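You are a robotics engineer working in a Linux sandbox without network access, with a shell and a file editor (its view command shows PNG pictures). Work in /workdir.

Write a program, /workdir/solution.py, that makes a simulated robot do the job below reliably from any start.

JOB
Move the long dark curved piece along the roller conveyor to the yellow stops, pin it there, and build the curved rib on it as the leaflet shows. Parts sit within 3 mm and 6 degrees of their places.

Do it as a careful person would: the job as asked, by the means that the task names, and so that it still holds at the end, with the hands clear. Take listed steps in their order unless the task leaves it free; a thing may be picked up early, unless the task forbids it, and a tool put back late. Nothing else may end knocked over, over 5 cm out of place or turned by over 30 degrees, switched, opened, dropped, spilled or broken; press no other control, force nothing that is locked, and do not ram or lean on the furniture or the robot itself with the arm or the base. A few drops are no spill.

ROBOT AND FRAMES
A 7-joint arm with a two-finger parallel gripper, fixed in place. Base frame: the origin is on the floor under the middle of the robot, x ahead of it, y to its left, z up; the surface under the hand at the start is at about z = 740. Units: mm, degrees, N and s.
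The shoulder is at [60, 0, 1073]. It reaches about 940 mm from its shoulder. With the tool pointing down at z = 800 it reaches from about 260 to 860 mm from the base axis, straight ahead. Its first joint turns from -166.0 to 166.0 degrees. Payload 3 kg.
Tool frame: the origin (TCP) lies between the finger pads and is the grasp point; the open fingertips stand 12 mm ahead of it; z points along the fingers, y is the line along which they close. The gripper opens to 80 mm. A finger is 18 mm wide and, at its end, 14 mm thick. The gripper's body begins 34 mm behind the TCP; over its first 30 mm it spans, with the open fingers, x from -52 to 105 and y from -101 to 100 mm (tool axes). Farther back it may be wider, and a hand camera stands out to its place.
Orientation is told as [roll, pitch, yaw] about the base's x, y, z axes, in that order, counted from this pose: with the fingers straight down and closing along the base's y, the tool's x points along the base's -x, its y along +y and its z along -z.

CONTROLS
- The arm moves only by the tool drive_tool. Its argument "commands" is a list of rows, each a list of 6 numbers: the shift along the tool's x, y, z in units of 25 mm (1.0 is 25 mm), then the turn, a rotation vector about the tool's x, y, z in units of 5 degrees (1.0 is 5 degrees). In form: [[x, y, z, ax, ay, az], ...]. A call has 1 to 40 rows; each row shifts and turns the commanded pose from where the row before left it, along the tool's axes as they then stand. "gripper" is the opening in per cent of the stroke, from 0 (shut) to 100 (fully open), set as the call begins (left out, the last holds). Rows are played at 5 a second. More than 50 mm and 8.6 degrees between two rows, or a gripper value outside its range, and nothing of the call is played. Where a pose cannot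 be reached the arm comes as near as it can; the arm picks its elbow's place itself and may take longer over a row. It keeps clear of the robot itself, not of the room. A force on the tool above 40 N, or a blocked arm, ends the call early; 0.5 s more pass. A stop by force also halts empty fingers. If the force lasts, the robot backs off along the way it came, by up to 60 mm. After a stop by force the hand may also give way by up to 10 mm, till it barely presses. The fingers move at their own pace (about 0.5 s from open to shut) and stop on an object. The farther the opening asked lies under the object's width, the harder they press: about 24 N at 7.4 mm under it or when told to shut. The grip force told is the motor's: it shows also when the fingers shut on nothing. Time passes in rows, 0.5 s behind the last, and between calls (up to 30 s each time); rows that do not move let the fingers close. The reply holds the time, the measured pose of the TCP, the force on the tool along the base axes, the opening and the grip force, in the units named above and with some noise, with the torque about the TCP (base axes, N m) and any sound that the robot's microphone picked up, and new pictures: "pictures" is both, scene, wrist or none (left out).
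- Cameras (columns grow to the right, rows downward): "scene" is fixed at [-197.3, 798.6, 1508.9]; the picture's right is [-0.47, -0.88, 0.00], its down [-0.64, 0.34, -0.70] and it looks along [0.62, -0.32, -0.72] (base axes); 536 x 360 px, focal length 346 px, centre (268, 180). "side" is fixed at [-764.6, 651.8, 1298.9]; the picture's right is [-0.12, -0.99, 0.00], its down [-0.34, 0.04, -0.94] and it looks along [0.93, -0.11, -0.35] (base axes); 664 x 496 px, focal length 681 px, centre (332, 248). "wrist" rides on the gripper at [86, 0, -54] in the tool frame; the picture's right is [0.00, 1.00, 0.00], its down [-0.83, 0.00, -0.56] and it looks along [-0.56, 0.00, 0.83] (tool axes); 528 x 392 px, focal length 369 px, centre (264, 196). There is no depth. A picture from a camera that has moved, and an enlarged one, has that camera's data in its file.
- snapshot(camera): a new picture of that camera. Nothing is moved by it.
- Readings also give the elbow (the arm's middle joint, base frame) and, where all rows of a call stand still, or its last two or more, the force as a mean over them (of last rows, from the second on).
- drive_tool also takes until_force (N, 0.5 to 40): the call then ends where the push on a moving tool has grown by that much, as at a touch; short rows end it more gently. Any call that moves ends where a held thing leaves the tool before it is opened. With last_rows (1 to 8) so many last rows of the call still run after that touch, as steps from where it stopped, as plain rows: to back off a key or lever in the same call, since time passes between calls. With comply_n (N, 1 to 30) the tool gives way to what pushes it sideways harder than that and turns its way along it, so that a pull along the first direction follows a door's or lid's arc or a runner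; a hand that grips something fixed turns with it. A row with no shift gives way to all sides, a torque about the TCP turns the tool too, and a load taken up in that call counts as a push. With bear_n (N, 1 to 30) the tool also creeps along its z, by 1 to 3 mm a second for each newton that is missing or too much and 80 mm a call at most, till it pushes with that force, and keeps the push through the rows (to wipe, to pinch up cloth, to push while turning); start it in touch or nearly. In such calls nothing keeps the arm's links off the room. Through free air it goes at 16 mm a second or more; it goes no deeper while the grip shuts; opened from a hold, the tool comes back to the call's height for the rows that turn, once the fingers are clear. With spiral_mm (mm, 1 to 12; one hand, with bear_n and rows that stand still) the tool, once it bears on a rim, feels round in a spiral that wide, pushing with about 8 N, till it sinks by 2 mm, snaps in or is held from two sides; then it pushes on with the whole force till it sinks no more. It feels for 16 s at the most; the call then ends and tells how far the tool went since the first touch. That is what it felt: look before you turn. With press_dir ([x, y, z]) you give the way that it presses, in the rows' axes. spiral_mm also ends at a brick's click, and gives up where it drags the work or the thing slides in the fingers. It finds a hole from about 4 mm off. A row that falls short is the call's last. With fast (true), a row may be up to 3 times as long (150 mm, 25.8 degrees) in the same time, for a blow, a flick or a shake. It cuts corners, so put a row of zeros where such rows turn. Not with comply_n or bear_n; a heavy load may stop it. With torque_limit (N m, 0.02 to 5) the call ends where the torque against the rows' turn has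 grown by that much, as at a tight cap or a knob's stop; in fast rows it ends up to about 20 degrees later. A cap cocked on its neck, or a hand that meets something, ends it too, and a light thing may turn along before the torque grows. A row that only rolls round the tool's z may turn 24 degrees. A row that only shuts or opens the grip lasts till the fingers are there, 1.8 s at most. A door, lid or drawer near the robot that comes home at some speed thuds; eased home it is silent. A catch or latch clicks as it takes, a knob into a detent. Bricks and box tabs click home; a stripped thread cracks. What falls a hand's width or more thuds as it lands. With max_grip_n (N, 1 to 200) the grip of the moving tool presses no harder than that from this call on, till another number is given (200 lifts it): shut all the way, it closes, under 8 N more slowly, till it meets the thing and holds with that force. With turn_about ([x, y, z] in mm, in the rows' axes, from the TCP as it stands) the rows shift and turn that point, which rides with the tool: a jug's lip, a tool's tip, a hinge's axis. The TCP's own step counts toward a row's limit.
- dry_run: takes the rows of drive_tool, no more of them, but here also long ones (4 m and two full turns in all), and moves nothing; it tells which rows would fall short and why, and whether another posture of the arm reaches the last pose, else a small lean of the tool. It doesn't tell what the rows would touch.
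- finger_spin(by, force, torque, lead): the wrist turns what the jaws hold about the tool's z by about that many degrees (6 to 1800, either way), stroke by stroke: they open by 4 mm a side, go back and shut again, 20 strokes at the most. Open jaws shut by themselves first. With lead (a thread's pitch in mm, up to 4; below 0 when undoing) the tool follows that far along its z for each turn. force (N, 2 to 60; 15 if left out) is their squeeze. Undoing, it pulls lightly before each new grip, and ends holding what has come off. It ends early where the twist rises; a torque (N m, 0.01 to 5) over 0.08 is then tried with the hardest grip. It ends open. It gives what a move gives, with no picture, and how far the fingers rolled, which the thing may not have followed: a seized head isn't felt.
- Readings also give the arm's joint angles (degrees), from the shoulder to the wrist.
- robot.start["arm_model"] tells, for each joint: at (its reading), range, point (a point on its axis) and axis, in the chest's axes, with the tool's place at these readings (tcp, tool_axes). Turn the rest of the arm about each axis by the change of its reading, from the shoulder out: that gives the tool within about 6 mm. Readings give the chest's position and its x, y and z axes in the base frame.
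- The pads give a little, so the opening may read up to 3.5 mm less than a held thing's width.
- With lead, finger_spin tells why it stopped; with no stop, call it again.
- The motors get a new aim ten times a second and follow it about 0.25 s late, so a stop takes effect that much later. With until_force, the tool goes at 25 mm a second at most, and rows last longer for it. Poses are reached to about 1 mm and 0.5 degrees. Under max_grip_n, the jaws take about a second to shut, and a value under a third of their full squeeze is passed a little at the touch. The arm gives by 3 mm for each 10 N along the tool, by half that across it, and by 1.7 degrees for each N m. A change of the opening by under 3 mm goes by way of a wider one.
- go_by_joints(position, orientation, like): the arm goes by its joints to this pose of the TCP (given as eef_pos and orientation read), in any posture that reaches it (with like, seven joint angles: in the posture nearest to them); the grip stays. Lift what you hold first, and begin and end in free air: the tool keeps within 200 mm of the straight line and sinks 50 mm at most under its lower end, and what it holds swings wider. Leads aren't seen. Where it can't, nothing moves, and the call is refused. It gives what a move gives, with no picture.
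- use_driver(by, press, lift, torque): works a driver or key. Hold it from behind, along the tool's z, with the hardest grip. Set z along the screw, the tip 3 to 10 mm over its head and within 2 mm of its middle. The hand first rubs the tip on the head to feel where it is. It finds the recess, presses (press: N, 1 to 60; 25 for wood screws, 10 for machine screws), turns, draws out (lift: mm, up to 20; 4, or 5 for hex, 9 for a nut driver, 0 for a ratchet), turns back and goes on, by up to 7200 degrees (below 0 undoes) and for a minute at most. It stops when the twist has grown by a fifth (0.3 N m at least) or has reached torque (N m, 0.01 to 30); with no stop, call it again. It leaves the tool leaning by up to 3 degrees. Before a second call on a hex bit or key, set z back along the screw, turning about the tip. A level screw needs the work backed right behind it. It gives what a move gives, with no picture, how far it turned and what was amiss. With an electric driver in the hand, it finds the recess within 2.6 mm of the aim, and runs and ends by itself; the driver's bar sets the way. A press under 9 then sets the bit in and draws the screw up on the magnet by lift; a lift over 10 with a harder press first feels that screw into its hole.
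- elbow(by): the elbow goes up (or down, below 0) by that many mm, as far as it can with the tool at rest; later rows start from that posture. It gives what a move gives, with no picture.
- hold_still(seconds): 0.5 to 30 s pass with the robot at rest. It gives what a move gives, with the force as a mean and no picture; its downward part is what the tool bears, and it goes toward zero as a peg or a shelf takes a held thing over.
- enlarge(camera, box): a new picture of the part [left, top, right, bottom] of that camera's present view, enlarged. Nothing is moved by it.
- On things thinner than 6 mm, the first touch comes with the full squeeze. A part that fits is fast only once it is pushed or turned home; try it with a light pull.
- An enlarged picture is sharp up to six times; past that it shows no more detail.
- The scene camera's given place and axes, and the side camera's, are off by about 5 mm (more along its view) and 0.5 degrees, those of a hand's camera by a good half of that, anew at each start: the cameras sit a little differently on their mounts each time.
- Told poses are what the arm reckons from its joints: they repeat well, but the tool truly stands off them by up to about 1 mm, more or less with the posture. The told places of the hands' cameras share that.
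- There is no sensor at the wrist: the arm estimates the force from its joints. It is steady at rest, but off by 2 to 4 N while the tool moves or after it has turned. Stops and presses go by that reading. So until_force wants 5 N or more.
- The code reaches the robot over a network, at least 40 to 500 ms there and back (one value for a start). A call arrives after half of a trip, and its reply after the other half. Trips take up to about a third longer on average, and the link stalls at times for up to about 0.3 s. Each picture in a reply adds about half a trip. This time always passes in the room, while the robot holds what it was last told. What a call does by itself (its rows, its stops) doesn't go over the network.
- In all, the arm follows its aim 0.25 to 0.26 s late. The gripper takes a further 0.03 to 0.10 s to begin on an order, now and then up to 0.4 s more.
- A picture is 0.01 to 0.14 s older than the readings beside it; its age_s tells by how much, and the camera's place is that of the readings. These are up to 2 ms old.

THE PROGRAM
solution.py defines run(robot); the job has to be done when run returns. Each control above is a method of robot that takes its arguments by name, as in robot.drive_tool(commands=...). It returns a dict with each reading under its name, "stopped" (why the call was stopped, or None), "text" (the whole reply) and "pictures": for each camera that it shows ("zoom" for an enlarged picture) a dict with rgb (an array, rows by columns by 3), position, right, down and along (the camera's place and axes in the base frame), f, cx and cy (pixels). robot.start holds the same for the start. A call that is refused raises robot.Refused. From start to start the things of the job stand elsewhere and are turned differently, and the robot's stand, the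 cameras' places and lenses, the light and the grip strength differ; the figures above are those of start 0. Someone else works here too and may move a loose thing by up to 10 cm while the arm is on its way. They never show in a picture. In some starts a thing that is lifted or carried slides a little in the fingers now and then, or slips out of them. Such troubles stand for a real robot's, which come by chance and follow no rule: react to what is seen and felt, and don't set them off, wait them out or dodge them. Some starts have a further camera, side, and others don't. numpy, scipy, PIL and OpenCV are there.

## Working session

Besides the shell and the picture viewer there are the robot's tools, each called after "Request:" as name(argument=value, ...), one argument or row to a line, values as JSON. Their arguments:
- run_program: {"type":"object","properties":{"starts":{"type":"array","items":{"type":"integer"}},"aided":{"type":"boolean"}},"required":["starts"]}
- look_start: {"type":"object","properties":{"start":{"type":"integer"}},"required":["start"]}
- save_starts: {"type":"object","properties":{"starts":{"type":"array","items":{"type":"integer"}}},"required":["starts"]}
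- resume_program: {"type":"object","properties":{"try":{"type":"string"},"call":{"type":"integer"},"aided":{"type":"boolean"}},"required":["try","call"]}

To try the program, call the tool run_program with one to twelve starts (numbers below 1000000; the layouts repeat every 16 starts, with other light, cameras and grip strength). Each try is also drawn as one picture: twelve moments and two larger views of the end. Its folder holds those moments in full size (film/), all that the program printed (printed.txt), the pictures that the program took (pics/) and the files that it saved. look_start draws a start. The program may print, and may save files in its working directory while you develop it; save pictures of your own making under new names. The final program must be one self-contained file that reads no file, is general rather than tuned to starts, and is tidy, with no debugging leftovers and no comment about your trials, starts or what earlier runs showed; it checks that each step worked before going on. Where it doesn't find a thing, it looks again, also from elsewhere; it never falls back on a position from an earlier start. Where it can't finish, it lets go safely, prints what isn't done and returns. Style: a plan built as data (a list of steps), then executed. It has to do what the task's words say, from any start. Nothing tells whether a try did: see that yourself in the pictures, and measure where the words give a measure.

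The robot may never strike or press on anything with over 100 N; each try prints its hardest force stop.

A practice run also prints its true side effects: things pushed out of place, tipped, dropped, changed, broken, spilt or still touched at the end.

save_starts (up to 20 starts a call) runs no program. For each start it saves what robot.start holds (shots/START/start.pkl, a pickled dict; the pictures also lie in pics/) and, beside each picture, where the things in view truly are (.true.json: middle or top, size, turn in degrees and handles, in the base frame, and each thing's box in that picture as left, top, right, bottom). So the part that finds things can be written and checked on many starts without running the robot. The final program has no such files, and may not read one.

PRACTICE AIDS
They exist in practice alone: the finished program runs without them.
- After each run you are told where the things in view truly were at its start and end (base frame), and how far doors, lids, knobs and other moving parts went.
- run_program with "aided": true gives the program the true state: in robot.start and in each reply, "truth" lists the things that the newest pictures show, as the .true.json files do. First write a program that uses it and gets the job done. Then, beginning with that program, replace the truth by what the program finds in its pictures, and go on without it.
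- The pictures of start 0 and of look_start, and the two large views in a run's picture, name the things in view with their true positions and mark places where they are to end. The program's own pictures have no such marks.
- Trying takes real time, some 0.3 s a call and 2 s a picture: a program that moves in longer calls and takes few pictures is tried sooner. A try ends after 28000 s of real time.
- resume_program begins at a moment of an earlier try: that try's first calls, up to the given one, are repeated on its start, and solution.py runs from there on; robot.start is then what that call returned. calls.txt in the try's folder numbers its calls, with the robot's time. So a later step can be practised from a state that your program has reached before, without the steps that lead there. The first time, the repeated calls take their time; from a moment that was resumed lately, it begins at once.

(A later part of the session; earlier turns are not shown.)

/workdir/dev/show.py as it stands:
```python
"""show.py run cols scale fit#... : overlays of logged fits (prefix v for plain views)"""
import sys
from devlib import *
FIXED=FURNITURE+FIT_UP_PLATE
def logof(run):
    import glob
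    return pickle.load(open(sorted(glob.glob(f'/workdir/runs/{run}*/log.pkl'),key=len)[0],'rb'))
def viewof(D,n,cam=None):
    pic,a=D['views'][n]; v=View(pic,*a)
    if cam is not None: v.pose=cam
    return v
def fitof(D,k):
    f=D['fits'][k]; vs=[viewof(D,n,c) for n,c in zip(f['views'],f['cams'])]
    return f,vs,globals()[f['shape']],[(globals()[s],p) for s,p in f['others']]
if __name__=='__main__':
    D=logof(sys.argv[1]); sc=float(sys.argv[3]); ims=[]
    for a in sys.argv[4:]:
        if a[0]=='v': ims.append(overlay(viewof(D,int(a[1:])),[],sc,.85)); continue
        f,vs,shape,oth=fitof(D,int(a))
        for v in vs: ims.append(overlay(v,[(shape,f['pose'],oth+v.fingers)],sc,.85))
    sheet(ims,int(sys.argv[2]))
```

View /workdir/runs/018_start0/film.png

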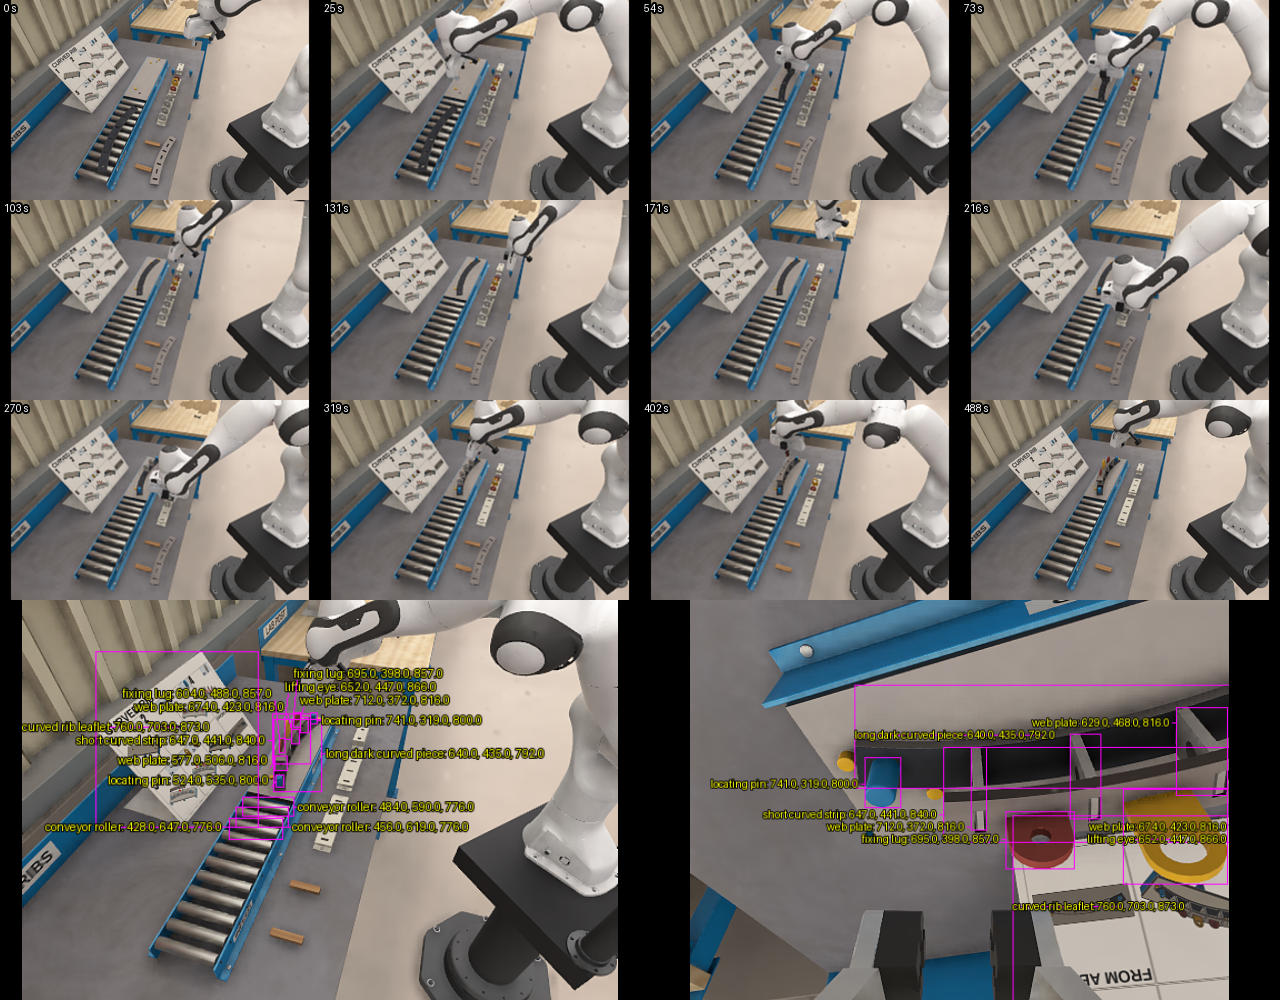

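```bash
cd /workdir/runs/018_start0 && grep -v "^   fit#" printed.txt | cut -c1-200 | sed -n '/== short strip/,/== lug 2/p'; cd /workdir/dev; python3 - <<'E'
from show import *
D=logof('018')
for i in (70,71,72,73,77,86,87,88,92):
    c=D['calls'][i]
    print(i,c['t'],c['eef_pos'],c['finger_force'],[(t['centre'],t.get('tilt')) for t in c.get('truth') or [] if 'pin' in t['name']])
print(D['calls'][72]['text'])
print(D['calls'][87]['text'])
E
grep -l "held thing left" /workdir/runs/*/printed.txt
```

```text
== short strip (call 190, cpu 37)
  c174 t326 [-460.22 -163.87  206.07] lean 24.8 yaw -0.1 st 673 w 45.7 f [-1.2 -0.4 -0.3]  
  c175 t327 [-460.22 -163.73  206.07] lean 24.8 yaw -0.2 st 674 w 45.7 f [-0.9  0.1 -0.6]  
   SIGHT#5 short curved strip v49: [[-458.0, -212.0, -48.0], [-395.0, -222.0, -48.0], [-522.0, -211.0, -48.0]] cpu 40
  c176 t332 [-422.95 -265.24   95.47] lean 5.0 yaw -0.2 st 440 w 45.7 f [-0.1  1.1 -0.8]  
  c177 t333 [-422.95 -265.1    95.47] lean 5.0 yaw -0.2 st 440 w 45.7 f [-0.3  1.1 -1.2]  
   EXAM#5 short curved strip guess [-458.11 -211.65  -47.93   -0.14    0.02   -5.07] -> [-458.24 -211.6   -48.     -0.     -0.     -5.07]
   GRASP short curved strip at [-458.24 -211.6   -48.     -0.     -0.     -5.07] grip [  0.    0.   13.3   0.   -0.  180. ] w 34.0 cost 4.4 play 14.0 feel False
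  c178 t334 [-422.95 -265.1    95.47] lean 5.0 yaw -0.2 st 440 w 47.9 f [-0.7  1.1 -1.2]  
  c179 t337 [-458.28 -211.46   14.67] lean 0.1 yaw 49.1 st 526 w 47.9 f [ 0.  -0.2  0.1]  
  c180 t338 [-458.21 -211.53   14.77] lean 0.1 yaw 49.0 st 526 w 47.9 f [-0.1  0.   0.1]  
  c181 t339 [-458.42 -211.6     5.97] lean 0.1 yaw 49.4 st 527 w 47.9 f [-1.   0.  -0.4]  
  c182 t342 [-458.56 -211.32  -34.03] lean 0.1 yaw 49.5 st 535 w 47.9 f [ 0.9 -0.2  1.5]  
  c183 t343 [-458.7  -211.46  -34.03] lean 0.1 yaw 49.3 st 535 w 33.8 f [0.8 1.1 0.6]  
  c184 t344 [-458.7  -211.46  -18.73] lean 0.1 yaw 49.4 st 532 w 33.8 f [ 0.4  0.8 -5.1]  
  c185 t346 [-385.96 -180.93   25.67] lean 0.2 yaw 57.1 st 512 w 0.0 f [ 3.4  1.4 -0.3] stopped in row 7: the held thing left the tool; th 
!! trouble: the arm did not arrive (stopped in row 7: the held thing left the tool; the commanded pose is now the measured one)
short strip: the arm did not arrive (stopped in row 7: the held thing left the tool; the commanded pose is now the measured one)
  c186 t347 [-389.71 -182.84   25.07] lean 0.1 yaw 57.0 st 512 w 0.0 f [ 1.2  1.  -1.5]  
  c187 t349 [-393.59 -184.75   54.07] lean 0.1 yaw 56.6 st 510 w 0.0 f [ 1.9 -0.2  0. ]  
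== short strip (call 205, cpu 41)
  c188 t352 [-424.76 -204.79  205.37] lean 25.2 yaw -0.0 st 623 w 0.0 f [ 1.2  0.2 -1.6]  
  c189 t352 [-421.09 -202.52  206.47] lean 24.7 yaw -0.1 st 621 w 0.0 f [ 1.   0.4 -1.1]  
  c190 t353 [-421.09 -202.52  206.57] lean 24.7 yaw -0.1 st 621 w 0.0 f [ 0.9  0.6 -1.2]  
   SIGHT#6 short curved strip v52: [[-458.0, -213.0, -48.0], [-522.0, -211.0, -48.0], [-395.0, -223.0, -47.0]] cpu 45
  c191 t359 [-423.59 -266.73   95.37] lean 4.8 yaw 0.0 st 440 w 0.0 f [2.8 1.2 1.3]  
  c192 t360 [-423.59 -266.59   95.47] lean 4.8 yaw 0.1 st 440 w 0.0 f [2.6 1.1 1.3]  
   EXAM#6 short curved strip guess [-458.36 -212.56  -47.55    3.9    -0.13   -5.53] -> [-458.56 -212.95  -48.     -0.     -0.     -5.47]
   GRASP short curved strip at [-458.56 -212.95  -48.     -0.     -0.     -5.47] grip [  0.    0.   13.3   0.   -0.  180. ] w 34.0 cost 4.4 play 14.0 feel False
  c193 t361 [-423.45 -266.45   95.37] lean 5.1 yaw 0.1 st 439 w 48.1 f [1.8 0.9 1. ]  
  c194 t364 [-458.7  -212.59   15.27] lean 0.1 yaw 48.6 st 525 w 48.1 f [ 1.5  1.3 -0.8]  
  c195 t364 [-458.77 -212.66   15.27] lean 0.2 yaw 48.5 st 525 w 48.1 f [ 1.5  1.4 -1.1]  
  c196 t365 [-459.19 -212.66    4.77] lean 0.2 yaw 48.4 st 526 w 48.1 f [ 0.3 -0.5 -1.5]  
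  c197 t368 [-458.98 -212.73  -34.23] lean 0.2 yaw 48.4 st 533 w 48.1 f [ 1.  -1.   2.4]  
  c198 t370 [-459.05 -212.8   -34.23] lean 0.4 yaw 48.5 st 532 w 33.8 f [1.2 0.1 0.9]  
  c199 t371 [-459.48 -212.94  -19.33] lean 0.2 yaw 48.5 st 530 w 33.8 f [ 1.3  0.9 -2.4]  
  c200 t376 [  0.79 -22.9  102.67] lean 0.2 yaw 98.7 st 604 w 33.8 f [-0.1  2.1 -4.3]  
  c201 t376 [  0.72 -22.83 102.57] lean 0.2 yaw 98.7 st 604 w 33.8 f [-0.1  1.9 -3.6]  
  c202 t380 [ 0.04 27.02 76.07] lean 0.6 yaw 98.1 st 652 w 33.8 f [ 0.   0.  -2.9]  
  c203 t382 [ 0.12 27.37 61.67] lean 0.6 yaw 98.0 st 652 w 33.8 f [ 0.2  0.  -1.9] stopped in row 7: the force on the tool changed by 
  c204 t383 [ 0.12 27.37 61.67] lean 0.6 yaw 98.0 st 652 w 45.7 f [0.9 0.8 0. ]  
  c205 t385 [  0.19  27.16 111.67] lean 0.6 yaw 98.0 st 653 w 45.7 f [ 0.5  1.  -0.8]  
  c206 t385 [  0.33  27.16 111.47] lean 0.6 yaw 98.0 st 653 w 45.7 f [ 0.4  0.9 -0.5]  
== lug 1 (call 225, cpu 47)
   GRASP fixing lug at [  50.7 -159.5  -37.3   -0.    -0.    90. ] grip [ 0.  0. 21.  0. -0.  0.] w 6.0 cost 2.0 play 14.0 feel False
  c207 t387 [  0.33  27.16 111.47] lean 0.6 yaw 98.0 st 653 w 19.8 f [ 0.5  0.8 -0.9]  
  c208 t390 [  50.8  -159.91   33.37] lean 0.1 yaw 15.6 st 482 w 19.8 f [0.7 2.7 0.2]  
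  c209 t391 [  50.95 -159.91   33.37] lean 0.1 yaw 15.7 st 482 w 19.8 f [1.1 2.7 0. ]  
  c210 t392 [  50.8  -159.06   24.37] lean 0.1 yaw 15.7 st 484 w 19.8 f [2.8 1.6 1.7]  
  c211 t395 [  50.73 -158.56  -15.43] lean 0.1 yaw 15.6 st 491 w 19.8 f [-2.7 -0.1  0.6]  
  c212 t397 [  50.73 -158.56  -15.53] lean 0.1 yaw 15.6 st 491 w 5.8 f [-2.  -0.2  0.7]  
  c213 t398 [  50.38 -158.92    0.07] lean 0.1 yaw 15.6 st 487 w 5.8 f [-2.3 -1.6 -2.4]  
  c214 t402 [ 65.1   23.81 119.17] lean 0.2 yaw 94.8 st 663 w 5.8 f [-2.8  0.5 -1.8]  
  c215 t403 [ 64.82  23.81 119.37] lean 0.2 yaw 94.7 st 663 w 5.8 f [-3.1  0.7 -1.7]  
  c216 t405 [63.83 24.09 93.17] lean 0.3 yaw 94.7 st 663 w 5.8 f [-1.  -0.5 -1.2]  
  c217 t407 [64.32 23.74 76.67] lean 0.3 yaw 94.7 st 662 w 5.8 f [-3.1  0.7  1.4] stopped in row 6: the force on the tool changed by 
  c218 t408 [64.32 23.74 76.67] lean 0.3 yaw 94.7 st 662 w 17.6 f [-2.   0.8  0.2]  
  c219 t410 [ 64.18  23.88 127.47] lean 0.3 yaw 94.7 st 664 w 17.6 f [-1.7  0.4 -2. ]  
  c220 t410 [ 64.25  23.95 127.27] lean 0.3 yaw 94.7 st 664 w 17.6 f [-1.6  0.3 -1.2]  
== lug 2 (call 241, cpu 48)
70 135.7 [556.7, 177.8, 773.6] 24.1 [([741.0, 319.0, 800.0], 0), ([556.0, 178.0, 764.0], 0)]
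71 136.9 [556.4, 177.8, 787.7] 24.3 [([741.0, 319.0, 800.0], 0), ([556.0, 178.0, 778.0], 0)]
72 139.3 [546.8, 278.7, 867.9] 16.8 [([741.0, 319.0, 800.0], 0), ([556.0, 178.0, 764.0], 0)]
73 140.4 [548.4, 276.4, 868.5] 17.0 [([741.0, 319.0, 800.0], 0), ([556.0, 178.0, 764.0], 0)]
77 146.0 [552.7, 227.6, 1005.0] 16.8 [([741.0, 319.0, 800.0], 0), ([556.0, 178.0, 764.0], 0)]
86 164.2 [556.2, 178.5, 790.1] 24.1 [([741.0, 319.0, 800.0], 0), ([556.0, 178.0, 779.0], 0)]
87 166.3 [550.8, 227.6, 870.1] 19.1 [([741.0, 319.0, 800.0], 0), ([587.0, 151.0, 750.0], 90)]
88 167.4 [551.7, 224.8, 869.9] 18.6 [([741.0, 319.0, 800.0], 0), ([587.0, 151.0, 750.0], 90)]
92 172.8 [554.0, 201.6, 1005.5] 18.8 [([741.0, 319.0, 800.0], 0), ([587.0, 151.0, 750.0], 90)]
t: 139.3
eef_pos: [546.8, 278.7, 867.9]
orientation: [-0.1, 0.2, 50.5]
force: [-0.5, 0.7, 0.3]
torque: [-0.03, -0.13, -0.15]
width: 0.0
finger_force: 16.8
joint angles: [18.7, 20.3, 10.9, 124.9, -6.7, 35.5, -16.0]
elbow: [230.8, 75.3, 1341.0]
joints allow a turn about the tool's z of: [180.0, -230.0]
chest position: [-0.1, 0.1, 1072.9]
chest axes: [[1.0, 0.0002, 0.0003], [-0.0002, 1.0, 0.0], [-0.0003, 0.0, 1.0]]
stopped in row 9: the held thing left the tool; the commanded pose is now the measured one
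t: 166.3
eef_pos: [550.8, 227.6, 870.1]
orientation: [-0.1, 0.0, 47.9]
force: [-1.1, -0.4, -0.3]
torque: [-0.1, -0.22, 0.01]
width: 0.0
finger_force: 19.1
joint angles: [13.5, 17.4, 11.0, 129.3, -6.1, 33.7, -18.8]
elbow: [223.0, 56.0, 1350.0]
joints allow a turn about the tool's z of: [180.0, -220.0]
chest position: [-0.1, 0.2, 1072.9]
chest axes: [[1.0, 0.0002, 0.0002], [-0.0002, 1.0, -0.0001], [-0.0002, 0.0001, 1.0]]
stopped in row 7: the held thing left the tool; the commanded pose is now the measured one
/workdir/runs/016_start10/printed.txt
/workdir/runs/016_start14/printed.txt
/workdir/runs/016_start5/printed.txt
/workdir/runs/018_start0/printed.txt
```

Request:
run_program(
  starts=[5,6,9,10,12,13,14],
  aided=true,
)

```text
start 5: the program ran to its end; ended at 698 s after 352 calls; force stops 0; side effects: none; picture: runs/019_start5/film.png
truly, at the start (base frame, mm): long dark curved piece middle [363.0, 624.0, 792.0], turned -45.0 degrees; short curved strip middle [261.0, 525.0, 756.0], turned -47.0 degrees; web plate middle [368.0, 395.0, 771.0], turned 45.0 degrees; web plate middle [401.0, 363.0, 771.0], turned 45.0 degrees; web plate middle [434.0, 330.0, 771.0], turned 45.0 degrees; web plate middle [466.0, 298.0, 771.0], turned 45.0 degrees; fixing lug middle [526.0, 237.0, 764.0], turned 45.0 degrees; lifting eye middle [559.0, 205.0, 773.0], turned 45.0 degrees; fixing lug middle [591.0, 172.0, 764.0], turned 45.0 degrees; locating pin middle [422.0, 231.0, 764.0], turned -94.0 degrees; locating pin middle [565.0, 325.0, 768.0], turned 176.0 degrees; conveyor roller middle [520.0, 484.0, 776.0], turned to 0.0 degrees (shut 0.0, open 360.0); conveyor roller middle [492.0, 513.0, 776.0], turned to 0.0 degrees (shut 0.0, open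 360.0); conveyor roller middle [463.0, 541.0, 776.0], turned to 0.0 degrees (shut 0.0, open 360.0); conveyor roller middle [435.0, 569.0, 776.0], turned to -0.0 degrees (shut 0.0, open 360.0); conveyor roller middle [407.0, 597.0, 776.0], turned to -0.0 degrees (shut 0.0, open 360.0)
truly, at the end (base frame, mm): long dark curved piece middle [675.0, 328.0, 792.0], turned -45.0 degrees; short curved strip middle [681.0, 334.0, 840.0], turned -45.0 degrees; web plate middle [747.0, 265.0, 816.0], turned 33.0 degrees; web plate middle [611.0, 400.0, 816.0], turned -123.0 degrees; web plate middle [708.0, 316.0, 816.0], turned 41.0 degrees; web plate middle [663.0, 362.0, 816.0], turned 49.0 degrees; fixing lug middle [728.0, 292.0, 857.0], turned 127.0 degrees; lifting eye middle [686.0, 340.0, 866.0], turned 135.0 degrees; fixing lug middle [638.0, 381.0, 857.0], turned -37.0 degrees; locating pin middle [776.0, 213.0, 800.0], turned -114.0 degrees; locating pin middle [559.0, 429.0, 800.0], turned -114.0 degrees; conveyor roller middle [520.0, 484.0, 776.0], turned to 1535.4 degrees (shut 0.0, open 360.0); conveyor roller middle [492.0, 513.0, 776.0], turned to 725.2 degrees (shut 0.0, open 360.0); conveyor roller middle [463.0, 541.0, 776.0], turned to 710.6 degrees (shut 0.0, open 360.0); curved rib leaflet middle [682.0, 644.0, 873.0], turned -48.0 degrees
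truly, parts that move: conveyor roller turns from 0 (shut) to 360 (open) degrees: 0 at the start, 0 to 1535.4 on the way, 1535.4 at the end; conveyor roller turns from 0 (shut) to 360 (open) degrees: 0 at the start, -0.3 to 725.2 on the way, 725.2 at the end; conveyor roller turns from 0 (shut) to 360 (open) degrees: 0 at the start, -0.3 to 710.6 on the way, 710.6 at the end; conveyor roller turns from 0 (shut) to 360 (open) degrees: -0 at the start, -0.5 to 758 on the way, 758 at the end; conveyor roller turns from 0 (shut) to 360 (open) degrees: -0 at the start, -0.3 to 767.1 on the way, 767.1 at the end; conveyor roller turns from 0 (shut) to 360 (open) degrees: 0 at the start, 0 to 1535.4 on the way, 1535.4 at the end; conveyor roller turns from 0 (shut) to 360 (open) degrees: -0 at the start, -0.3 to 737.8 on the way, 736 at the end; conveyor roller turns from 0 (shut) to 360 (open) degrees: -0.4 at the start, -0.4 to 613.6 on the way, 613.6 at the end
 [-0.03 -0.11 -0.08  0.17 -0.08 -0.28]
   fit#178 STRIP_SHAPE v[88, 89, 90] sup 0.91 at [ 0.07 26.4  47.96  0.33 -0.18  0.06] moved [-0.17 -0.08  0.45  0.11 -0.36  0.16]
   fit#179 LUG_SHAPE v[88, 89, 90] sup 0.95 at [63.71 22.36 55.84  0.42  0.01 -7.86] moved [ 0.14  0.36 -0.12  0.28 -0.31  0.22]
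   fit#180 LUG_SHAPE v[88, 89, 90] sup 0.91 at [-63.41  22.08  55.5    0.21   0.03   8.32] moved [ 0.4  -0.03 -0.45  0.18 -0.11  0.11]
   fit#181 EYE_SHAPE v[88, 89, 90] sup 0.91 at [-0.2  27.07 55.67  0.49 -0.09  0.49] moved [ 0.2   0.62 -0.29  0.28 -0.41  0.42]
The rib is built.
.                                                                                                                                                                                                                                                                                                                                                                                                                                                                                                                                                                                                                                                                                                                                                                                                                                                                                                                                                                                                                                                                                                                                                                                                                                                                                                                                                                                                                                                                                                                                                                                                                                                                                                                                                                    .
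TROUBLES ['pin 2: the locating pin cannot be seated as it is held', 'web 2: the arm did not arrive (stopped in row 7: the held thing left t', 'lug 2: the fixing lug does not go in'] LEFT [] cpu 81 calls 327 views 91

start 6: the program ran to its end; ended at 429 s after 251 calls; force stops 0; side effects: none; picture: runs/019_start6/film.png
truly, at the start (base frame, mm): long dark curved piece middle [327.0, 660.0, 792.0], turned -45.0 degrees; short curved strip middle [178.0, 515.0, 750.0], turned -46.0 degrees; web plate middle [333.0, 431.0, 771.0], turned 45.0 degrees; web plate middle [366.0, 398.0, 771.0], turned 45.0 degrees; web plate middle [398.0, 366.0, 771.0], turned 45.0 degrees; web plate middle [431.0, 333.0, 771.0], turned 45.0 degrees; fixing lug middle [491.0, 273.0, 764.0], turned 45.0 degrees; lifting eye middle [523.0, 240.0, 773.0], turned 45.0 degrees; fixing lug middle [556.0, 208.0, 764.0], turned 45.0 degrees; locating pin middle [513.0, 360.0, 764.0], turned 45.0 degrees; locating pin middle [455.0, 220.0, 764.0], turned -13.0 degrees; conveyor roller middle [484.0, 520.0, 776.0], turned to 0.0 degrees (shut 0.0, open 360.0); conveyor roller middle [456.0, 548.0, 776.0], turned to 0.0 degrees (shut 0.0, open 360.0); conveyor roller middle [428.0, 576.0, 776.0], turned to 0.0 degrees (shut 0.0, open 360.0); conveyor roller middle [400.0, 605.0, 776.0], turned to -0.0 degrees (shut 0.0, open 360.0); conveyor roller middle [371.0, 633.0, 776.0], turned to -0.0 degrees (shut 0.0, open 360.0)
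truly, at the end (base frame, mm): long dark curved piece middle [640.0, 364.0, 792.0], turned -45.0 degrees; short curved strip middle [647.0, 371.0, 840.0], turned -45.0 degrees; web plate middle [712.0, 301.0, 816.0], turned 32.0 degrees; web plate middle [674.0, 352.0, 816.0], turned 41.0 degrees; web plate middle [629.0, 398.0, 816.0], turned 49.0 degrees; web plate middle [578.0, 436.0, 816.0], turned 57.0 degrees; fixing lug middle [604.0, 418.0, 857.0], turned 143.0 degrees; lifting eye middle [653.0, 376.0, 866.0], turned 135.0 degrees; fixing lug middle [695.0, 328.0, 857.0], turned 127.0 degrees; locating pin middle [741.0, 248.0, 800.0], turned 26.0 degrees; locating pin middle [524.0, 465.0, 800.0], turned 6.0 degrees; conveyor roller middle [484.0, 520.0, 776.0], turned to 1508.7 degrees (shut 0.0, open 360.0); conveyor roller middle [456.0, 548.0, 776.0], turned to 753.3 degrees (shut 0.0, open 360.0); curved rib leaflet middle [725.0, 664.0, 873.0], turned -50.0 degrees; conveyor roller middle [428.0, 576.0, 776.0], turned to 709.8 degrees (shut 0.0, open 360.0)
truly, parts that move: conveyor roller turns from 0 (shut) to 360 (open) degrees: 0 at the start, 0 to 1508.7 on the way, 1508.7 at the end; conveyor roller turns from 0 (shut) to 360 (open) degrees: 0 at the start, -0.6 to 753.3 on the way, 753.3 at the end; conveyor roller turns from 0 (shut) to 360 (open) degrees: 0 at the start, -0.2 to 709.8 on the way, 709.8 at the end; conveyor roller turns from 0 (shut) to 360 (open) degrees: -0 at the start, -1.3 to 731.8 on the way, 731.8 at the end; conveyor roller turns from 0 (shut) to 360 (open) degrees: -0 at the start, -1.9 to 770.6 on the way, 770.6 at the end; conveyor roller turns from 0 (shut) to 360 (open) degrees: 0 at the start, 0 to 1508.7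 on the way, 1508.7 at the end; conveyor roller turns from 0 (shut) to 360 (open) degrees: -0 at the start, -1.8 to 724.5 on the way, 724.5 at the end; conveyor roller turns from 0 (shut) to 360 (open) degrees: -0.4 at the start, -0.4 to 607.7 on the way, 607.7 at the end
   8.08  -0.18   0.13  93.98] moved [ 0.55  0.15  0.15 -0.16  0.11 -0.05]
   fit#129 WEB_SHAPE v[69, 70, 71] sup 0.86 at [-95.08  17.43   8.59  -0.4   -0.34 102.41] moved [ 0.15  0.14  0.66 -0.31 -0.33  0.22]
   fit#130 STRIP_SHAPE v[69, 70, 71] sup 0.91 at [ 0.47 27.8  48.34 -0.14 -0.04 -0.13] moved [ 0.61  0.04  0.42 -0.12  0.07 -0.09]
   fit#131 LUG_SHAPE v[69, 70, 71] sup 0.93 at [64.62 23.9  55.99  0.09  0.09 -7.93] moved [ 0.82  0.27 -0.35  0.13 -0.01  0.35]
   fit#132 LUG_SHAPE v[69, 70, 71] sup 0.95 at [-63.12  23.45  56.15   0.18   0.01   8.15] moved [ 0.15 -0.14 -0.19  0.14 -0.11  0.13]
   fit#133 EYE_SHAPE v[69, 70, 71] sup 0.89 at [ 0.92 28.75 55.92  0.19 -0.11  0.18] moved [ 0.95  0.34 -0.42  0.06 -0.21  0.31]
The rib is built.
.                                                                                                                                                                                                                                                                                                                                                                                                                                                                                                                                                                                                                                                                                                                                                                                                                                                                                                                                                                                                                                                                                                                                                                                                                                                                                                                                                                                                                               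                                                                                                                                                                                                                                                                                                                                     .
TROUBLES [] LEFT [] cpu 50 calls 232 views 72

start 9: the program ran to its end; ended at 507 s after 286 calls; force stops 2, the hardest at 40 N; side effects: none; picture: runs/019_start9/film.png
truly, at the start (base frame, mm): long dark curved piece middle [433.0, 695.0, 792.0], turned -45.0 degrees; short curved strip middle [311.0, 634.0, 756.0], turned -39.0 degrees; web plate middle [439.0, 466.0, 771.0], turned 45.0 degrees; web plate middle [472.0, 433.0, 771.0], turned 45.0 degrees; web plate middle [504.0, 401.0, 771.0], turned 45.0 degrees; web plate middle [537.0, 368.0, 771.0], turned 45.0 degrees; fixing lug middle [597.0, 308.0, 764.0], turned 45.0 degrees; lifting eye middle [629.0, 276.0, 773.0], turned 45.0 degrees; fixing lug middle [662.0, 243.0, 764.0], turned 45.0 degrees; locating pin middle [586.0, 447.0, 768.0], turned -127.0 degrees; locating pin middle [701.0, 92.0, 764.0], turned -97.0 degrees
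truly, at the end (base frame, mm): long dark curved piece middle [746.0, 400.0, 792.0], turned -45.0 degrees; short curved strip middle [753.0, 407.0, 840.0], turned -45.0 degrees; web plate middle [683.0, 472.0, 816.0], turned -123.0 degrees; web plate middle [734.0, 433.0, 816.0], turned 49.0 degrees; web plate middle [779.0, 388.0, 816.0], turned 41.0 degrees; web plate middle [818.0, 337.0, 816.0], turned 33.0 degrees; fixing lug middle [800.0, 363.0, 857.0], turned 127.0 degrees; lifting eye middle [758.0, 412.0, 866.0], turned 135.0 degrees; fixing lug middle [710.0, 454.0, 857.0], turned 143.0 degrees; locating pin middle [630.0, 500.0, 800.0], turned -108.0 degrees; locating pin middle [846.0, 284.0, 800.0], turned -104.0 degrees; conveyor roller middle [591.0, 555.0, 776.0], turned to 1530.1 degrees (shut 0.0, open 360.0); conveyor roller middle [562.0, 583.0, 776.0], turned to 772.0 degrees (shut 0.0, open 360.0); conveyor roller middle [534.0, 612.0, 776.0], turned to 713.5 degrees (shut 0.0, open 360.0); curved rib leaflet middle [853.0, 709.0, 873.0], turned -46.0 degrees
truly, parts that move: conveyor roller turns from 0 (shut) to 360 (open) degrees: 0 at the start, 0 to 1530.1 on the way, 1530.1 at the end; conveyor roller turns from 0 (shut) to 360 (open) degrees: 0 at the start, -0.7 to 772 on the way, 772 at the end; conveyor roller turns from 0 (shut) to 360 (open) degrees: 0 at the start, -0.5 to 713.5 on the way, 713.5 at the end; conveyor roller turns from 0 (shut) to 360 (open) degrees: 0 at the start, 0 to 0 on the way, 0 at the end; conveyor roller turns from 0 (shut) to 360 (open) degrees: -0 at the start, -0.7 to 713.9 on the way, 713.9 at the end; conveyor roller turns from 0 (shut) to 360 (open) degrees: -0 at the start, -1 to 752.1 on the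 way, 752.1 at the end; conveyor roller turns from 0 (shut) to 360 (open) degrees: -0 at the start, -1.4 to 716.8 on the way, 716.8 at the end; conveyor roller turns from 0 (shut) to 360 (open) degrees: -0.4 at the start, -0.4 to 578 on the way, 578 at the end
[-95.72  17.75   8.02  -0.1   -0.13 102.2 ] moved [ 0.13  0.24 -0.02 -0.07 -0.12  0.18]
   fit#106 STRIP_SHAPE v[63, 64, 65] sup 0.93 at [-0.36 28.11 48.18  0.27 -0.15 -0.25] moved [ 0.52  0.53  0.11  0.09 -0.3  -0.05]
   fit#107 LUG_SHAPE v[63, 64, 65] sup 0.94 at [63.59 23.48 56.2   0.45 -0.06 -8.11] moved [ 0.19 -0.05  0.03  0.25 -0.38  0.28]
   fit#108 LUG_SHAPE v[63, 64, 65] sup 0.96 at [-63.89  24.19  55.99   0.28  -0.06   8.17] moved [ 0.39  0.02 -0.19  0.17 -0.23  0.27]
   fit#109 EYE_SHAPE v[63, 64, 65] sup 0.91 at [-0.53 28.59 56.14  0.56 -0.22  0.09] moved [ 0.11  0.41 -0.04  0.24 -0.55  0.34]
The rib is built.
.                                                                                                                                                                                                                                                                                                                                                                                                                                                                                                                                                                                                                                                                                                                                                                                                                                                                                                                                                                                                                                                                                                                                                                                                                                                                                                                                                                                                                                                                                                                                                                    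                                                                                                                                                                                                .
TROUBLES ['long piece to the stops: the long piece has not come to its place', 'lug 1: the fingers did not close on the fixing lug'] LEFT [] cpu 53 calls 237 views 66

start 10: the program ran to its end; ended at 1102 s after 382 calls; force stops 0; side effects: rib lug3 on the floor; picture: runs/019_start10/film.png
truly, at the start (base frame, mm): long dark curved piece middle [363.0, 766.0, 792.0], turned -45.0 degrees; short curved strip middle [206.0, 706.0, 756.0], turned -54.0 degrees; web plate middle [369.0, 537.0, 771.0], turned 45.0 degrees; web plate middle [401.0, 504.0, 771.0], turned 45.0 degrees; web plate middle [434.0, 472.0, 771.0], turned 45.0 degrees; web plate middle [466.0, 439.0, 771.0], turned 45.0 degrees; fixing lug middle [526.0, 379.0, 764.0], turned 45.0 degrees; lifting eye middle [559.0, 346.0, 773.0], turned 45.0 degrees; fixing lug middle [591.0, 314.0, 764.0], turned 45.0 degrees; locating pin middle [515.0, 297.0, 764.0], turned -111.0 degrees; locating pin middle [696.0, 155.0, 764.0], turned -85.0 degrees
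truly, at the end (base frame, mm): long dark curved piece middle [675.0, 470.0, 792.0], turned -45.0 degrees; short curved strip middle [681.0, 477.0, 840.0], turned -45.0 degrees; web plate middle [747.0, 407.0, 816.0], turned 33.0 degrees; web plate middle [708.0, 458.0, 816.0], turned 41.0 degrees; web plate middle [663.0, 503.0, 816.0], turned 49.0 degrees; web plate middle [612.0, 541.0, 816.0], turned 58.0 degrees; fixing lug middle [526.0, 379.0, 764.0], turned 45.0 degrees; lifting eye middle [559.0, 346.0, 773.0], turned 45.0 degrees; fixing lug middle [15.0, -312.0, 3.0], turned -104.0 degrees; locating pin middle [776.0, 355.0, 800.0], turned -116.0 degrees; locating pin middle [559.0, 570.0, 800.0], turned 23.0 degrees; conveyor roller middle [265.0, 880.0, 776.0], turned to 120.3 degrees (shut 0.0, open 360.0); conveyor roller middle [237.0, 909.0, 776.0], turned to 0.0 degrees (shut 0.0, open 360.0); conveyor roller middle [294.0, 852.0, 776.0], turned to 275.2 degrees (shut 0.0, open 360.0); conveyor roller middle [322.0, 824.0, 776.0], turned to 436.3 degrees (shut 0.0, open 360.0); conveyor roller middle [350.0, 795.0, 776.0], turned to 603.4 degrees (shut 0.0, open 360.0)
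truly, parts that move: conveyor roller turns from 0 (shut) to 360 (open) degrees: 0 at the start, 0 to 1510.9 on the way, 1510.9 at the end; conveyor roller turns from 0 (shut) to 360 (open) degrees: 0 at the start, -1.2 to 1129.9 on the way, 1129.9 at the end; conveyor roller turns from 0 (shut) to 360 (open) degrees: 0 at the start, -0.9 to 1011.6 on the way, 1011.6 at the end; conveyor roller turns from 0 (shut) to 360 (open) degrees: 0 at the start, 0 to 1510.9 on the way, 1510.9 at the end; conveyor roller turns from 0 (shut) to 360 (open) degrees: -0 at the start, -1.4 to 864 on the way, 864 at the end; conveyor roller turns from 0 (shut) to 360 (open) degrees: -0 at the start, -0.5 to 817.6 on the way, 817.6 at the end; conveyor roller turns from 0 (shut) to 360 (open) degrees: -0 at the start, -0 to 756.8 on the way, 756.8 at the end; conveyor roller turns from 0 (shut) to 360 (open) degrees: -0.4 at the start, -0.4 to 603.4 on the way, 603.4 at the end
2 w 0.0 f [ 1.9  2.4 -0.2]  
   SIGHT#70 fixing lug v131: [] cpu 347
!! trouble: a fixing lug is nowhere to be seen
lug 1: a fixing lug is nowhere to be seen
  c357 t1102 [-594.5   -89.53  143.01] lean 14.9 yaw -0.0 st 692 w 0.0 f [ 1.7  2.3 -0.6]  
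Not done: lug 1, lug 2, lifting eye, check the rib
.                                                                                                                                                                                                                                                                                                                                                                                                                                                                                                                                                                                                                                                                                                                                                                                                                                                                                                                                                                                                                                                                                                                                                                                                                                                                                                                                                                                                                                                                                                                                                                                                                                                                                                                                                                    .
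TROUBLES ['pin 1: the arm did not arrive (stopped in row 8: the held thing left t', 'web 4: the arm did not arrive (stopped in row 7: the held thing left t', 'lug 1: the arm did not arrive (stopped in row 8: the held thing left t', 'lug 1: a fixing lug is nowhere to be seen', 'lug 1: a fixing lug is nowhere to be seen', 'lug 1: a fixing lug is nowhere to be seen', 'lug 1: a fixing lug is nowhere to be seen'] LEFT ['lug 1', 'lug 2', 'lifting eye', 'check the rib'] cpu 347 calls 358 views 132

start 12: the program ran to its end; ended at 815 s after 428 calls; force stops 0; side effects: none; picture: runs/019_start12/film.png
truly, at the start (base frame, mm): long dark curved piece middle [363.0, 695.0, 792.0], turned -45.0 degrees; short curved strip middle [205.0, 580.0, 754.0], turned -46.0 degrees; web plate middle [368.0, 466.0, 771.0], turned 45.0 degrees; web plate middle [401.0, 433.0, 771.0], turned 45.0 degrees; web plate middle [433.0, 401.0, 771.0], turned 45.0 degrees; web plate middle [466.0, 368.0, 771.0], turned 45.0 degrees; fixing lug middle [526.0, 308.0, 764.0], turned 45.0 degrees; lifting eye middle [559.0, 276.0, 773.0], turned 45.0 degrees; fixing lug middle [591.0, 243.0, 764.0], turned 45.0 degrees; locating pin middle [606.0, 162.0, 764.0], turned -100.0 degrees; locating pin middle [664.0, 255.0, 764.0], turned -141.0 degrees
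truly, at the end (base frame, mm): long dark curved piece middle [675.0, 400.0, 792.0], turned -45.0 degrees; short curved strip middle [682.0, 407.0, 840.0], turned -45.0 degrees; web plate middle [747.0, 337.0, 816.0], turned 33.0 degrees; web plate middle [709.0, 388.0, 816.0], turned 41.0 degrees; web plate middle [612.0, 472.0, 816.0], turned -123.0 degrees; web plate middle [663.0, 434.0, 816.0], turned 49.0 degrees; fixing lug middle [639.0, 454.0, 857.0], turned 143.0 degrees; lifting eye middle [687.0, 412.0, 866.0], turned 135.0 degrees; fixing lug middle [729.0, 364.0, 857.0], turned 127.0 degrees; locating pin middle [559.0, 500.0, 800.0], turned -59.0 degrees; locating pin middle [776.0, 284.0, 800.0], turned -144.0 degrees; conveyor roller middle [520.0, 555.0, 776.0], turned to 1572.9 degrees (shut 0.0, open 360.0); conveyor roller middle [491.0, 583.0, 776.0], turned to 735.0 degrees (shut 0.0, open 360.0); curved rib leaflet middle [772.0, 673.0, 873.0], turned -44.0 degrees; conveyor roller middle [463.0, 612.0, 776.0], turned to 660.1 degrees (shut 0.0, open 360.0)
truly, parts that move: conveyor roller turns from 0 (shut) to 360 (open) degrees: 0 at the start, 0 to 1572.9 on the way, 1572.9 at the end; conveyor roller turns from 0 (shut) to 360 (open) degrees: 0 at the start, -0.2 to 735 on the way, 735 at the end; conveyor roller turns from 0 (shut) to 360 (open) degrees: 0 at the start, 0 to 660.1 on the way, 660.1 at the end; conveyor roller turns from 0 (shut) to 360 (open) degrees: 0 at the start, 0 to 1572.9 on the way, 1572.9 at the end; conveyor roller turns from 0 (shut) to 360 (open) degrees: -0 at the start, -1.3 to 652.2 on the way, 652.2 at the end; conveyor roller turns from 0 (shut) to 360 (open) degrees: -0 at the start, -2.3 to 692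 on the way, 692 at the end; conveyor roller turns from 0 (shut) to 360 (open) degrees: -0 at the start, -2 to 683.8 on the way, 683.8 at the end; conveyor roller turns from 0 (shut) to 360 (open) degrees: -0.4 at the start, -0.4 to 588.1 on the way, 588.1 at the end
_SHAPE v[94, 95, 96] sup 0.95 at [63.4  23.43 56.2   0.44  0.02 -8.12] moved [-0.04  0.24  0.13  0.3  -0.32  0.04]
   fit#193 LUG_SHAPE v[94, 95, 96] sup 0.93 at [-63.7   23.73  56.     0.48   0.1    8.3 ] moved [ 0.51  0.09 -0.07  0.42 -0.24  0.16]
   fit#194 EYE_SHAPE v[94, 95, 96] sup 0.94 at [ 0.07 28.15 56.02  0.4  -0.01  0.04] moved [ 0.41  0.05 -0.04  0.27 -0.29  0.04]
The rib is built.
.                                                                                                                                                                                                                                                                                                                                                                                                                                                                                                                                                                                                                                                                                                                                                                                                                                                                                                                                                                                                                                                                                                                                                                                                                                                                                                                                                                                                                                                                                                                                                                                                                                                                                                                                                                    .
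TROUBLES ['pin 1: the arm did not arrive (stopped in row 8: the held thing left t', 'web 3: the arm did not arrive (stopped in row 10: the held thing left ', 'web 3: the web plate is not where it should be', 'web 4: the web plate cannot be seated as it is held', 'web 4: the web plate cannot be gripped as it lies', 'web 4: the web plate is not where it should be'] LEFT [] cpu 97 calls 373 views 97

start 13: the program ran to its end; ended at 425 s after 247 calls; force stops 1, the hardest at 40 N; side effects: none; picture: runs/019_start13/film.png
truly, at the start (base frame, mm): long dark curved piece middle [398.0, 660.0, 792.0], turned -45.0 degrees; short curved strip middle [247.0, 609.0, 756.0], turned -55.0 degrees; web plate middle [404.0, 431.0, 771.0], turned 45.0 degrees; web plate middle [436.0, 398.0, 771.0], turned 45.0 degrees; web plate middle [469.0, 365.0, 771.0], turned 45.0 degrees; web plate middle [501.0, 333.0, 771.0], turned 45.0 degrees; fixing lug middle [562.0, 273.0, 764.0], turned 45.0 degrees; lifting eye middle [594.0, 240.0, 773.0], turned 45.0 degrees; fixing lug middle [627.0, 208.0, 764.0], turned 45.0 degrees; locating pin middle [758.0, 146.0, 749.0], turned -45.0 degrees; locating pin middle [490.0, 264.0, 764.0], turned 161.0 degrees; conveyor roller middle [357.0, 718.0, 776.0], turned to -0.0 degrees (shut 0.0, open 360.0); conveyor roller middle [329.0, 746.0, 776.0], turned to -0.0 degrees (shut 0.0, open 360.0); conveyor roller middle [386.0, 689.0, 776.0], turned to -0.4 degrees (shut 0.0, open 360.0); conveyor roller middle [301.0, 774.0, 776.0], turned to -0.0 degrees (shut 0.0, open 360.0); conveyor roller middle [414.0, 661.0, 776.0], turned to -0.0 degrees (shut 0.0, open 360.0)
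truly, at the end (base frame, mm): long dark curved piece middle [711.0, 364.0, 792.0], turned -45.0 degrees; short curved strip middle [719.0, 370.0, 840.0], turned -45.0 degrees; web plate middle [783.0, 301.0, 816.0], turned 33.0 degrees; web plate middle [745.0, 352.0, 816.0], turned 41.0 degrees; web plate middle [700.0, 397.0, 816.0], turned 49.0 degrees; web plate middle [649.0, 436.0, 816.0], turned -123.0 degrees; fixing lug middle [766.0, 327.0, 857.0], turned 127.0 degrees; lifting eye middle [724.0, 375.0, 866.0], turned 135.0 degrees; fixing lug middle [676.0, 418.0, 857.0], turned 143.0 degrees; locating pin middle [595.0, 465.0, 800.0], turned -45.0 degrees; locating pin middle [812.0, 248.0, 800.0], turned 157.0 degrees; conveyor roller middle [555.0, 520.0, 776.0], turned to 1165.0 degrees (shut 0.0, open 360.0); conveyor roller middle [527.0, 548.0, 776.0], turned to 1032.0 degrees (shut 0.0, open 360.0); curved rib leaflet middle [796.0, 661.0, 873.0], turned -49.0 degrees; conveyor roller middle [499.0, 576.0, 776.0], turned to 1022.6 degrees (shut 0.0, open 360.0)
truly, parts that move: conveyor roller turns from 0 (shut) to 360 (open) degrees: -0 at the start, -0 to 434 on the way, 434 at the end; conveyor roller turns from 0 (shut) to 360 (open) degrees: -0 at the start, -0 to 281.9 on the way, 281.9 at the end; conveyor roller turns from 0 (shut) to 360 (open) degrees: -0.4 at the start, -0.4 to 608.2 on the way, 608.2 at the end; conveyor roller turns from 0 (shut) to 360 (open) degrees: -0 at the start, -0 to 124.7 on the way, 124.7 at the end; conveyor roller turns from 0 (shut) to 360 (open) degrees: -0 at the start, -1.2 to 776.1 on the way, 776.1 at the end; conveyor roller turns from 0 (shut) to 360 (open) degrees: 0 at the start, 0 to 1165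 on the way, 1165 at the end; conveyor roller turns from 0 (shut) to 360 (open) degrees: 0 at the start, 0 to 1032 on the way, 1032 at the end; conveyor roller turns from 0 (shut) to 360 (open) degrees: 0 at the start, 0 to 1022.6 on the way, 1022.6 at the end
 26.43   8.31  -0.37   0.16  94.1 ] moved [ 0.86  0.2  -0.14 -0.33  0.13 -0.08]
   fit#123 WEB_SHAPE v[62, 63, 64] sup 0.80 at [-94.82  17.52   8.58   0.31  -0.01 102.61] moved [0.75 0.5  0.13 0.27 0.02 0.28]
   fit#124 STRIP_SHAPE v[62, 63, 64] sup 0.93 at [ 0.91 27.99 48.33 -0.09 -0.12 -0.14] moved [ 1.13  0.33 -0.11 -0.15 -0.02 -0.24]
   fit#125 LUG_SHAPE v[62, 63, 64] sup 0.96 at [64.72 23.67 56.44  0.23 -0.19 -7.97] moved [ 0.23  0.24  0.1   0.01 -0.3   0.32]
   fit#126 LUG_SHAPE v[62, 63, 64] sup 0.97 at [-62.75  24.16  56.09   0.12  -0.06   8.18] moved [ 0.46  0.29 -0.24  0.05 -0.12  0.17]
   fit#127 EYE_SHAPE v[62, 63, 64] sup 0.91 at [ 1.3  28.52 56.17  0.18 -0.12 -0.04] moved [ 0.61  0.08 -0.16  0.04 -0.21  0.1 ]
The rib is built.
.                                                                                                                                                                                                                                                                                                                                                                                                                                                                                                                                                                                                                                                                                                                                                                                                                                                                                                                                                                                                                                                                                                                                                                                                                                                                                                                                                                                                                                           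                                                                                                                                                                                                                                                                                                                         .
TROUBLES [] LEFT [] cpu 42 calls 226 views 65

start 14: the program ran to its end; ended at 583 s after 302 calls; force stops 2, the hardest at 40 N; side effects: rib lug1 is still touched; picture: runs/019_start14/film.png
truly, at the start (base frame, mm): long dark curved piece middle [327.0, 660.0, 792.0], turned -45.0 degrees; short curved strip middle [176.0, 560.0, 756.0], turned -41.0 degrees; web plate middle [333.0, 431.0, 771.0], turned 45.0 degrees; web plate middle [366.0, 398.0, 771.0], turned 45.0 degrees; web plate middle [398.0, 365.0, 771.0], turned 45.0 degrees; web plate middle [431.0, 333.0, 771.0], turned 45.0 degrees; fixing lug middle [491.0, 273.0, 764.0], turned 45.0 degrees; lifting eye middle [523.0, 240.0, 773.0], turned 45.0 degrees; fixing lug middle [556.0, 208.0, 764.0], turned 45.0 degrees; locating pin middle [397.0, 280.0, 764.0], turned 131.0 degrees; locating pin middle [663.0, 74.0, 764.0], turned 131.0 degrees; conveyor roller middle [371.0, 633.0, 776.0], turned to -0.0 degrees (shut 0.0, open 360.0); conveyor roller middle [343.0, 661.0, 776.0], turned to -0.0 degrees (shut 0.0, open 360.0); conveyor roller middle [400.0, 604.0, 776.0], turned to -0.0 degrees (shut 0.0, open 360.0); conveyor roller middle [315.0, 689.0, 776.0], turned to -0.4 degrees (shut 0.0, open 360.0); conveyor roller middle [428.0, 576.0, 776.0], turned to 0.0 degrees (shut 0.0, open 360.0)
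truly, at the end (base frame, mm): long dark curved piece middle [640.0, 364.0, 792.0], turned -45.0 degrees; short curved strip middle [647.0, 371.0, 840.0], turned -45.0 degrees; web plate middle [712.0, 301.0, 816.0], turned 33.0 degrees; web plate middle [673.0, 353.0, 816.0], turned 41.0 degrees; web plate middle [628.0, 397.0, 816.0], turned 49.0 degrees; web plate middle [577.0, 436.0, 816.0], turned 57.0 degrees; fixing lug middle [258.0, 430.0, 743.0], turned -44.0 degrees; lifting eye middle [523.0, 240.0, 773.0], turned 45.0 degrees; fixing lug middle [694.0, 328.0, 857.0], turned 127.0 degrees; locating pin middle [524.0, 465.0, 800.0], turned -144.0 degrees; locating pin middle [741.0, 249.0, 800.0], turned -76.0 degrees; conveyor roller middle [400.0, 604.0, 776.0], turned to 775.4 degrees (shut 0.0, open 360.0); conveyor roller middle [428.0, 576.0, 776.0], turned to 721.6 degrees (shut 0.0, open 360.0); conveyor roller middle [371.0, 633.0, 776.0], turned to 750.6 degrees (shut 0.0, open 360.0); conveyor roller middle [456.0, 548.0, 776.0], turned to 820.0 degrees (shut 0.0, open 360.0); conveyor roller middle [343.0, 661.0, 776.0], turned to 746.1 degrees (shut 0.0, open 360.0)
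truly, parts that move: conveyor roller turns from 0 (shut) to 360 (open) degrees: -0 at the start, -1.3 to 750.6 on the way, 750.6 at the end; conveyor roller turns from 0 (shut) to 360 (open) degrees: -0 at the start, -1.6 to 746.1 on the way, 746.1 at the end; conveyor roller turns from 0 (shut) to 360 (open) degrees: -0 at the start, -0.4 to 775.4 on the way, 775.4 at the end; conveyor roller turns from 0 (shut) to 360 (open) degrees: -0.4 at the start, -0.4 to 600.5 on the way, 600.5 at the end; conveyor roller turns from 0 (shut) to 360 (open) degrees: 0 at the start, 0 to 721.6 on the way, 721.6 at the end; conveyor roller turns from 0 (shut) to 360 (open) degrees: 0 at the start, 0 to 1511.7 on the way, 1511.7 at the end; conveyor roller turns from 0 (shut) to 360 (open) degrees: 0 at the start, 0 to 820 on the way, 820 at the end; conveyor roller turns from 0 (shut) to 360 (open) degrees: 0 at the start, 0 to 0 on the way, 0 at the end
   ~~~~~~~~~~~~~~^^
  File "solution.py", line 1164, in recover
    self.lay_down()
    ~~~~~~~~~~~~~^^
  File "solution.py", line 1150, in lay_down
    self.forget(part)
    ~~~~~~~~~~~^^^^^^
  File "solution.py", line 898, in forget
    self.parts.remove(part)
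    ~~~~~~~~~~~~~~~~~^^^^^^
ValueError: list.remove(x): x not in list

.                                                                                                                                                                                                                                                                                                                                                                                                                                                                                                                                                                                                                                                                                                                                                                                                                                                                                                                                                                                                                                                                                                                                                                                                                                                                                                                                                                                                                                                                                                                                                                                                                                                                                                                                                                    .
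TROUBLES ['pin 1: the arm did not arrive (stopped in row 13: the held thing left ', 'pin 1: the arm did not arrive (stopped in row 7: the held thing left t', 'pin 1: the arm did not arrive (stopped in row 7: the held thing left t', 'lug 2: the fixing lug is not where it should be', 'lug 2: the fixing lug cannot be seated as it is held', 'lug 2: the fixing lug is not where it should be'] LEFT ['lug 2', 'lifting eye', 'check the rib'] cpu 71 calls 274 views 74
```

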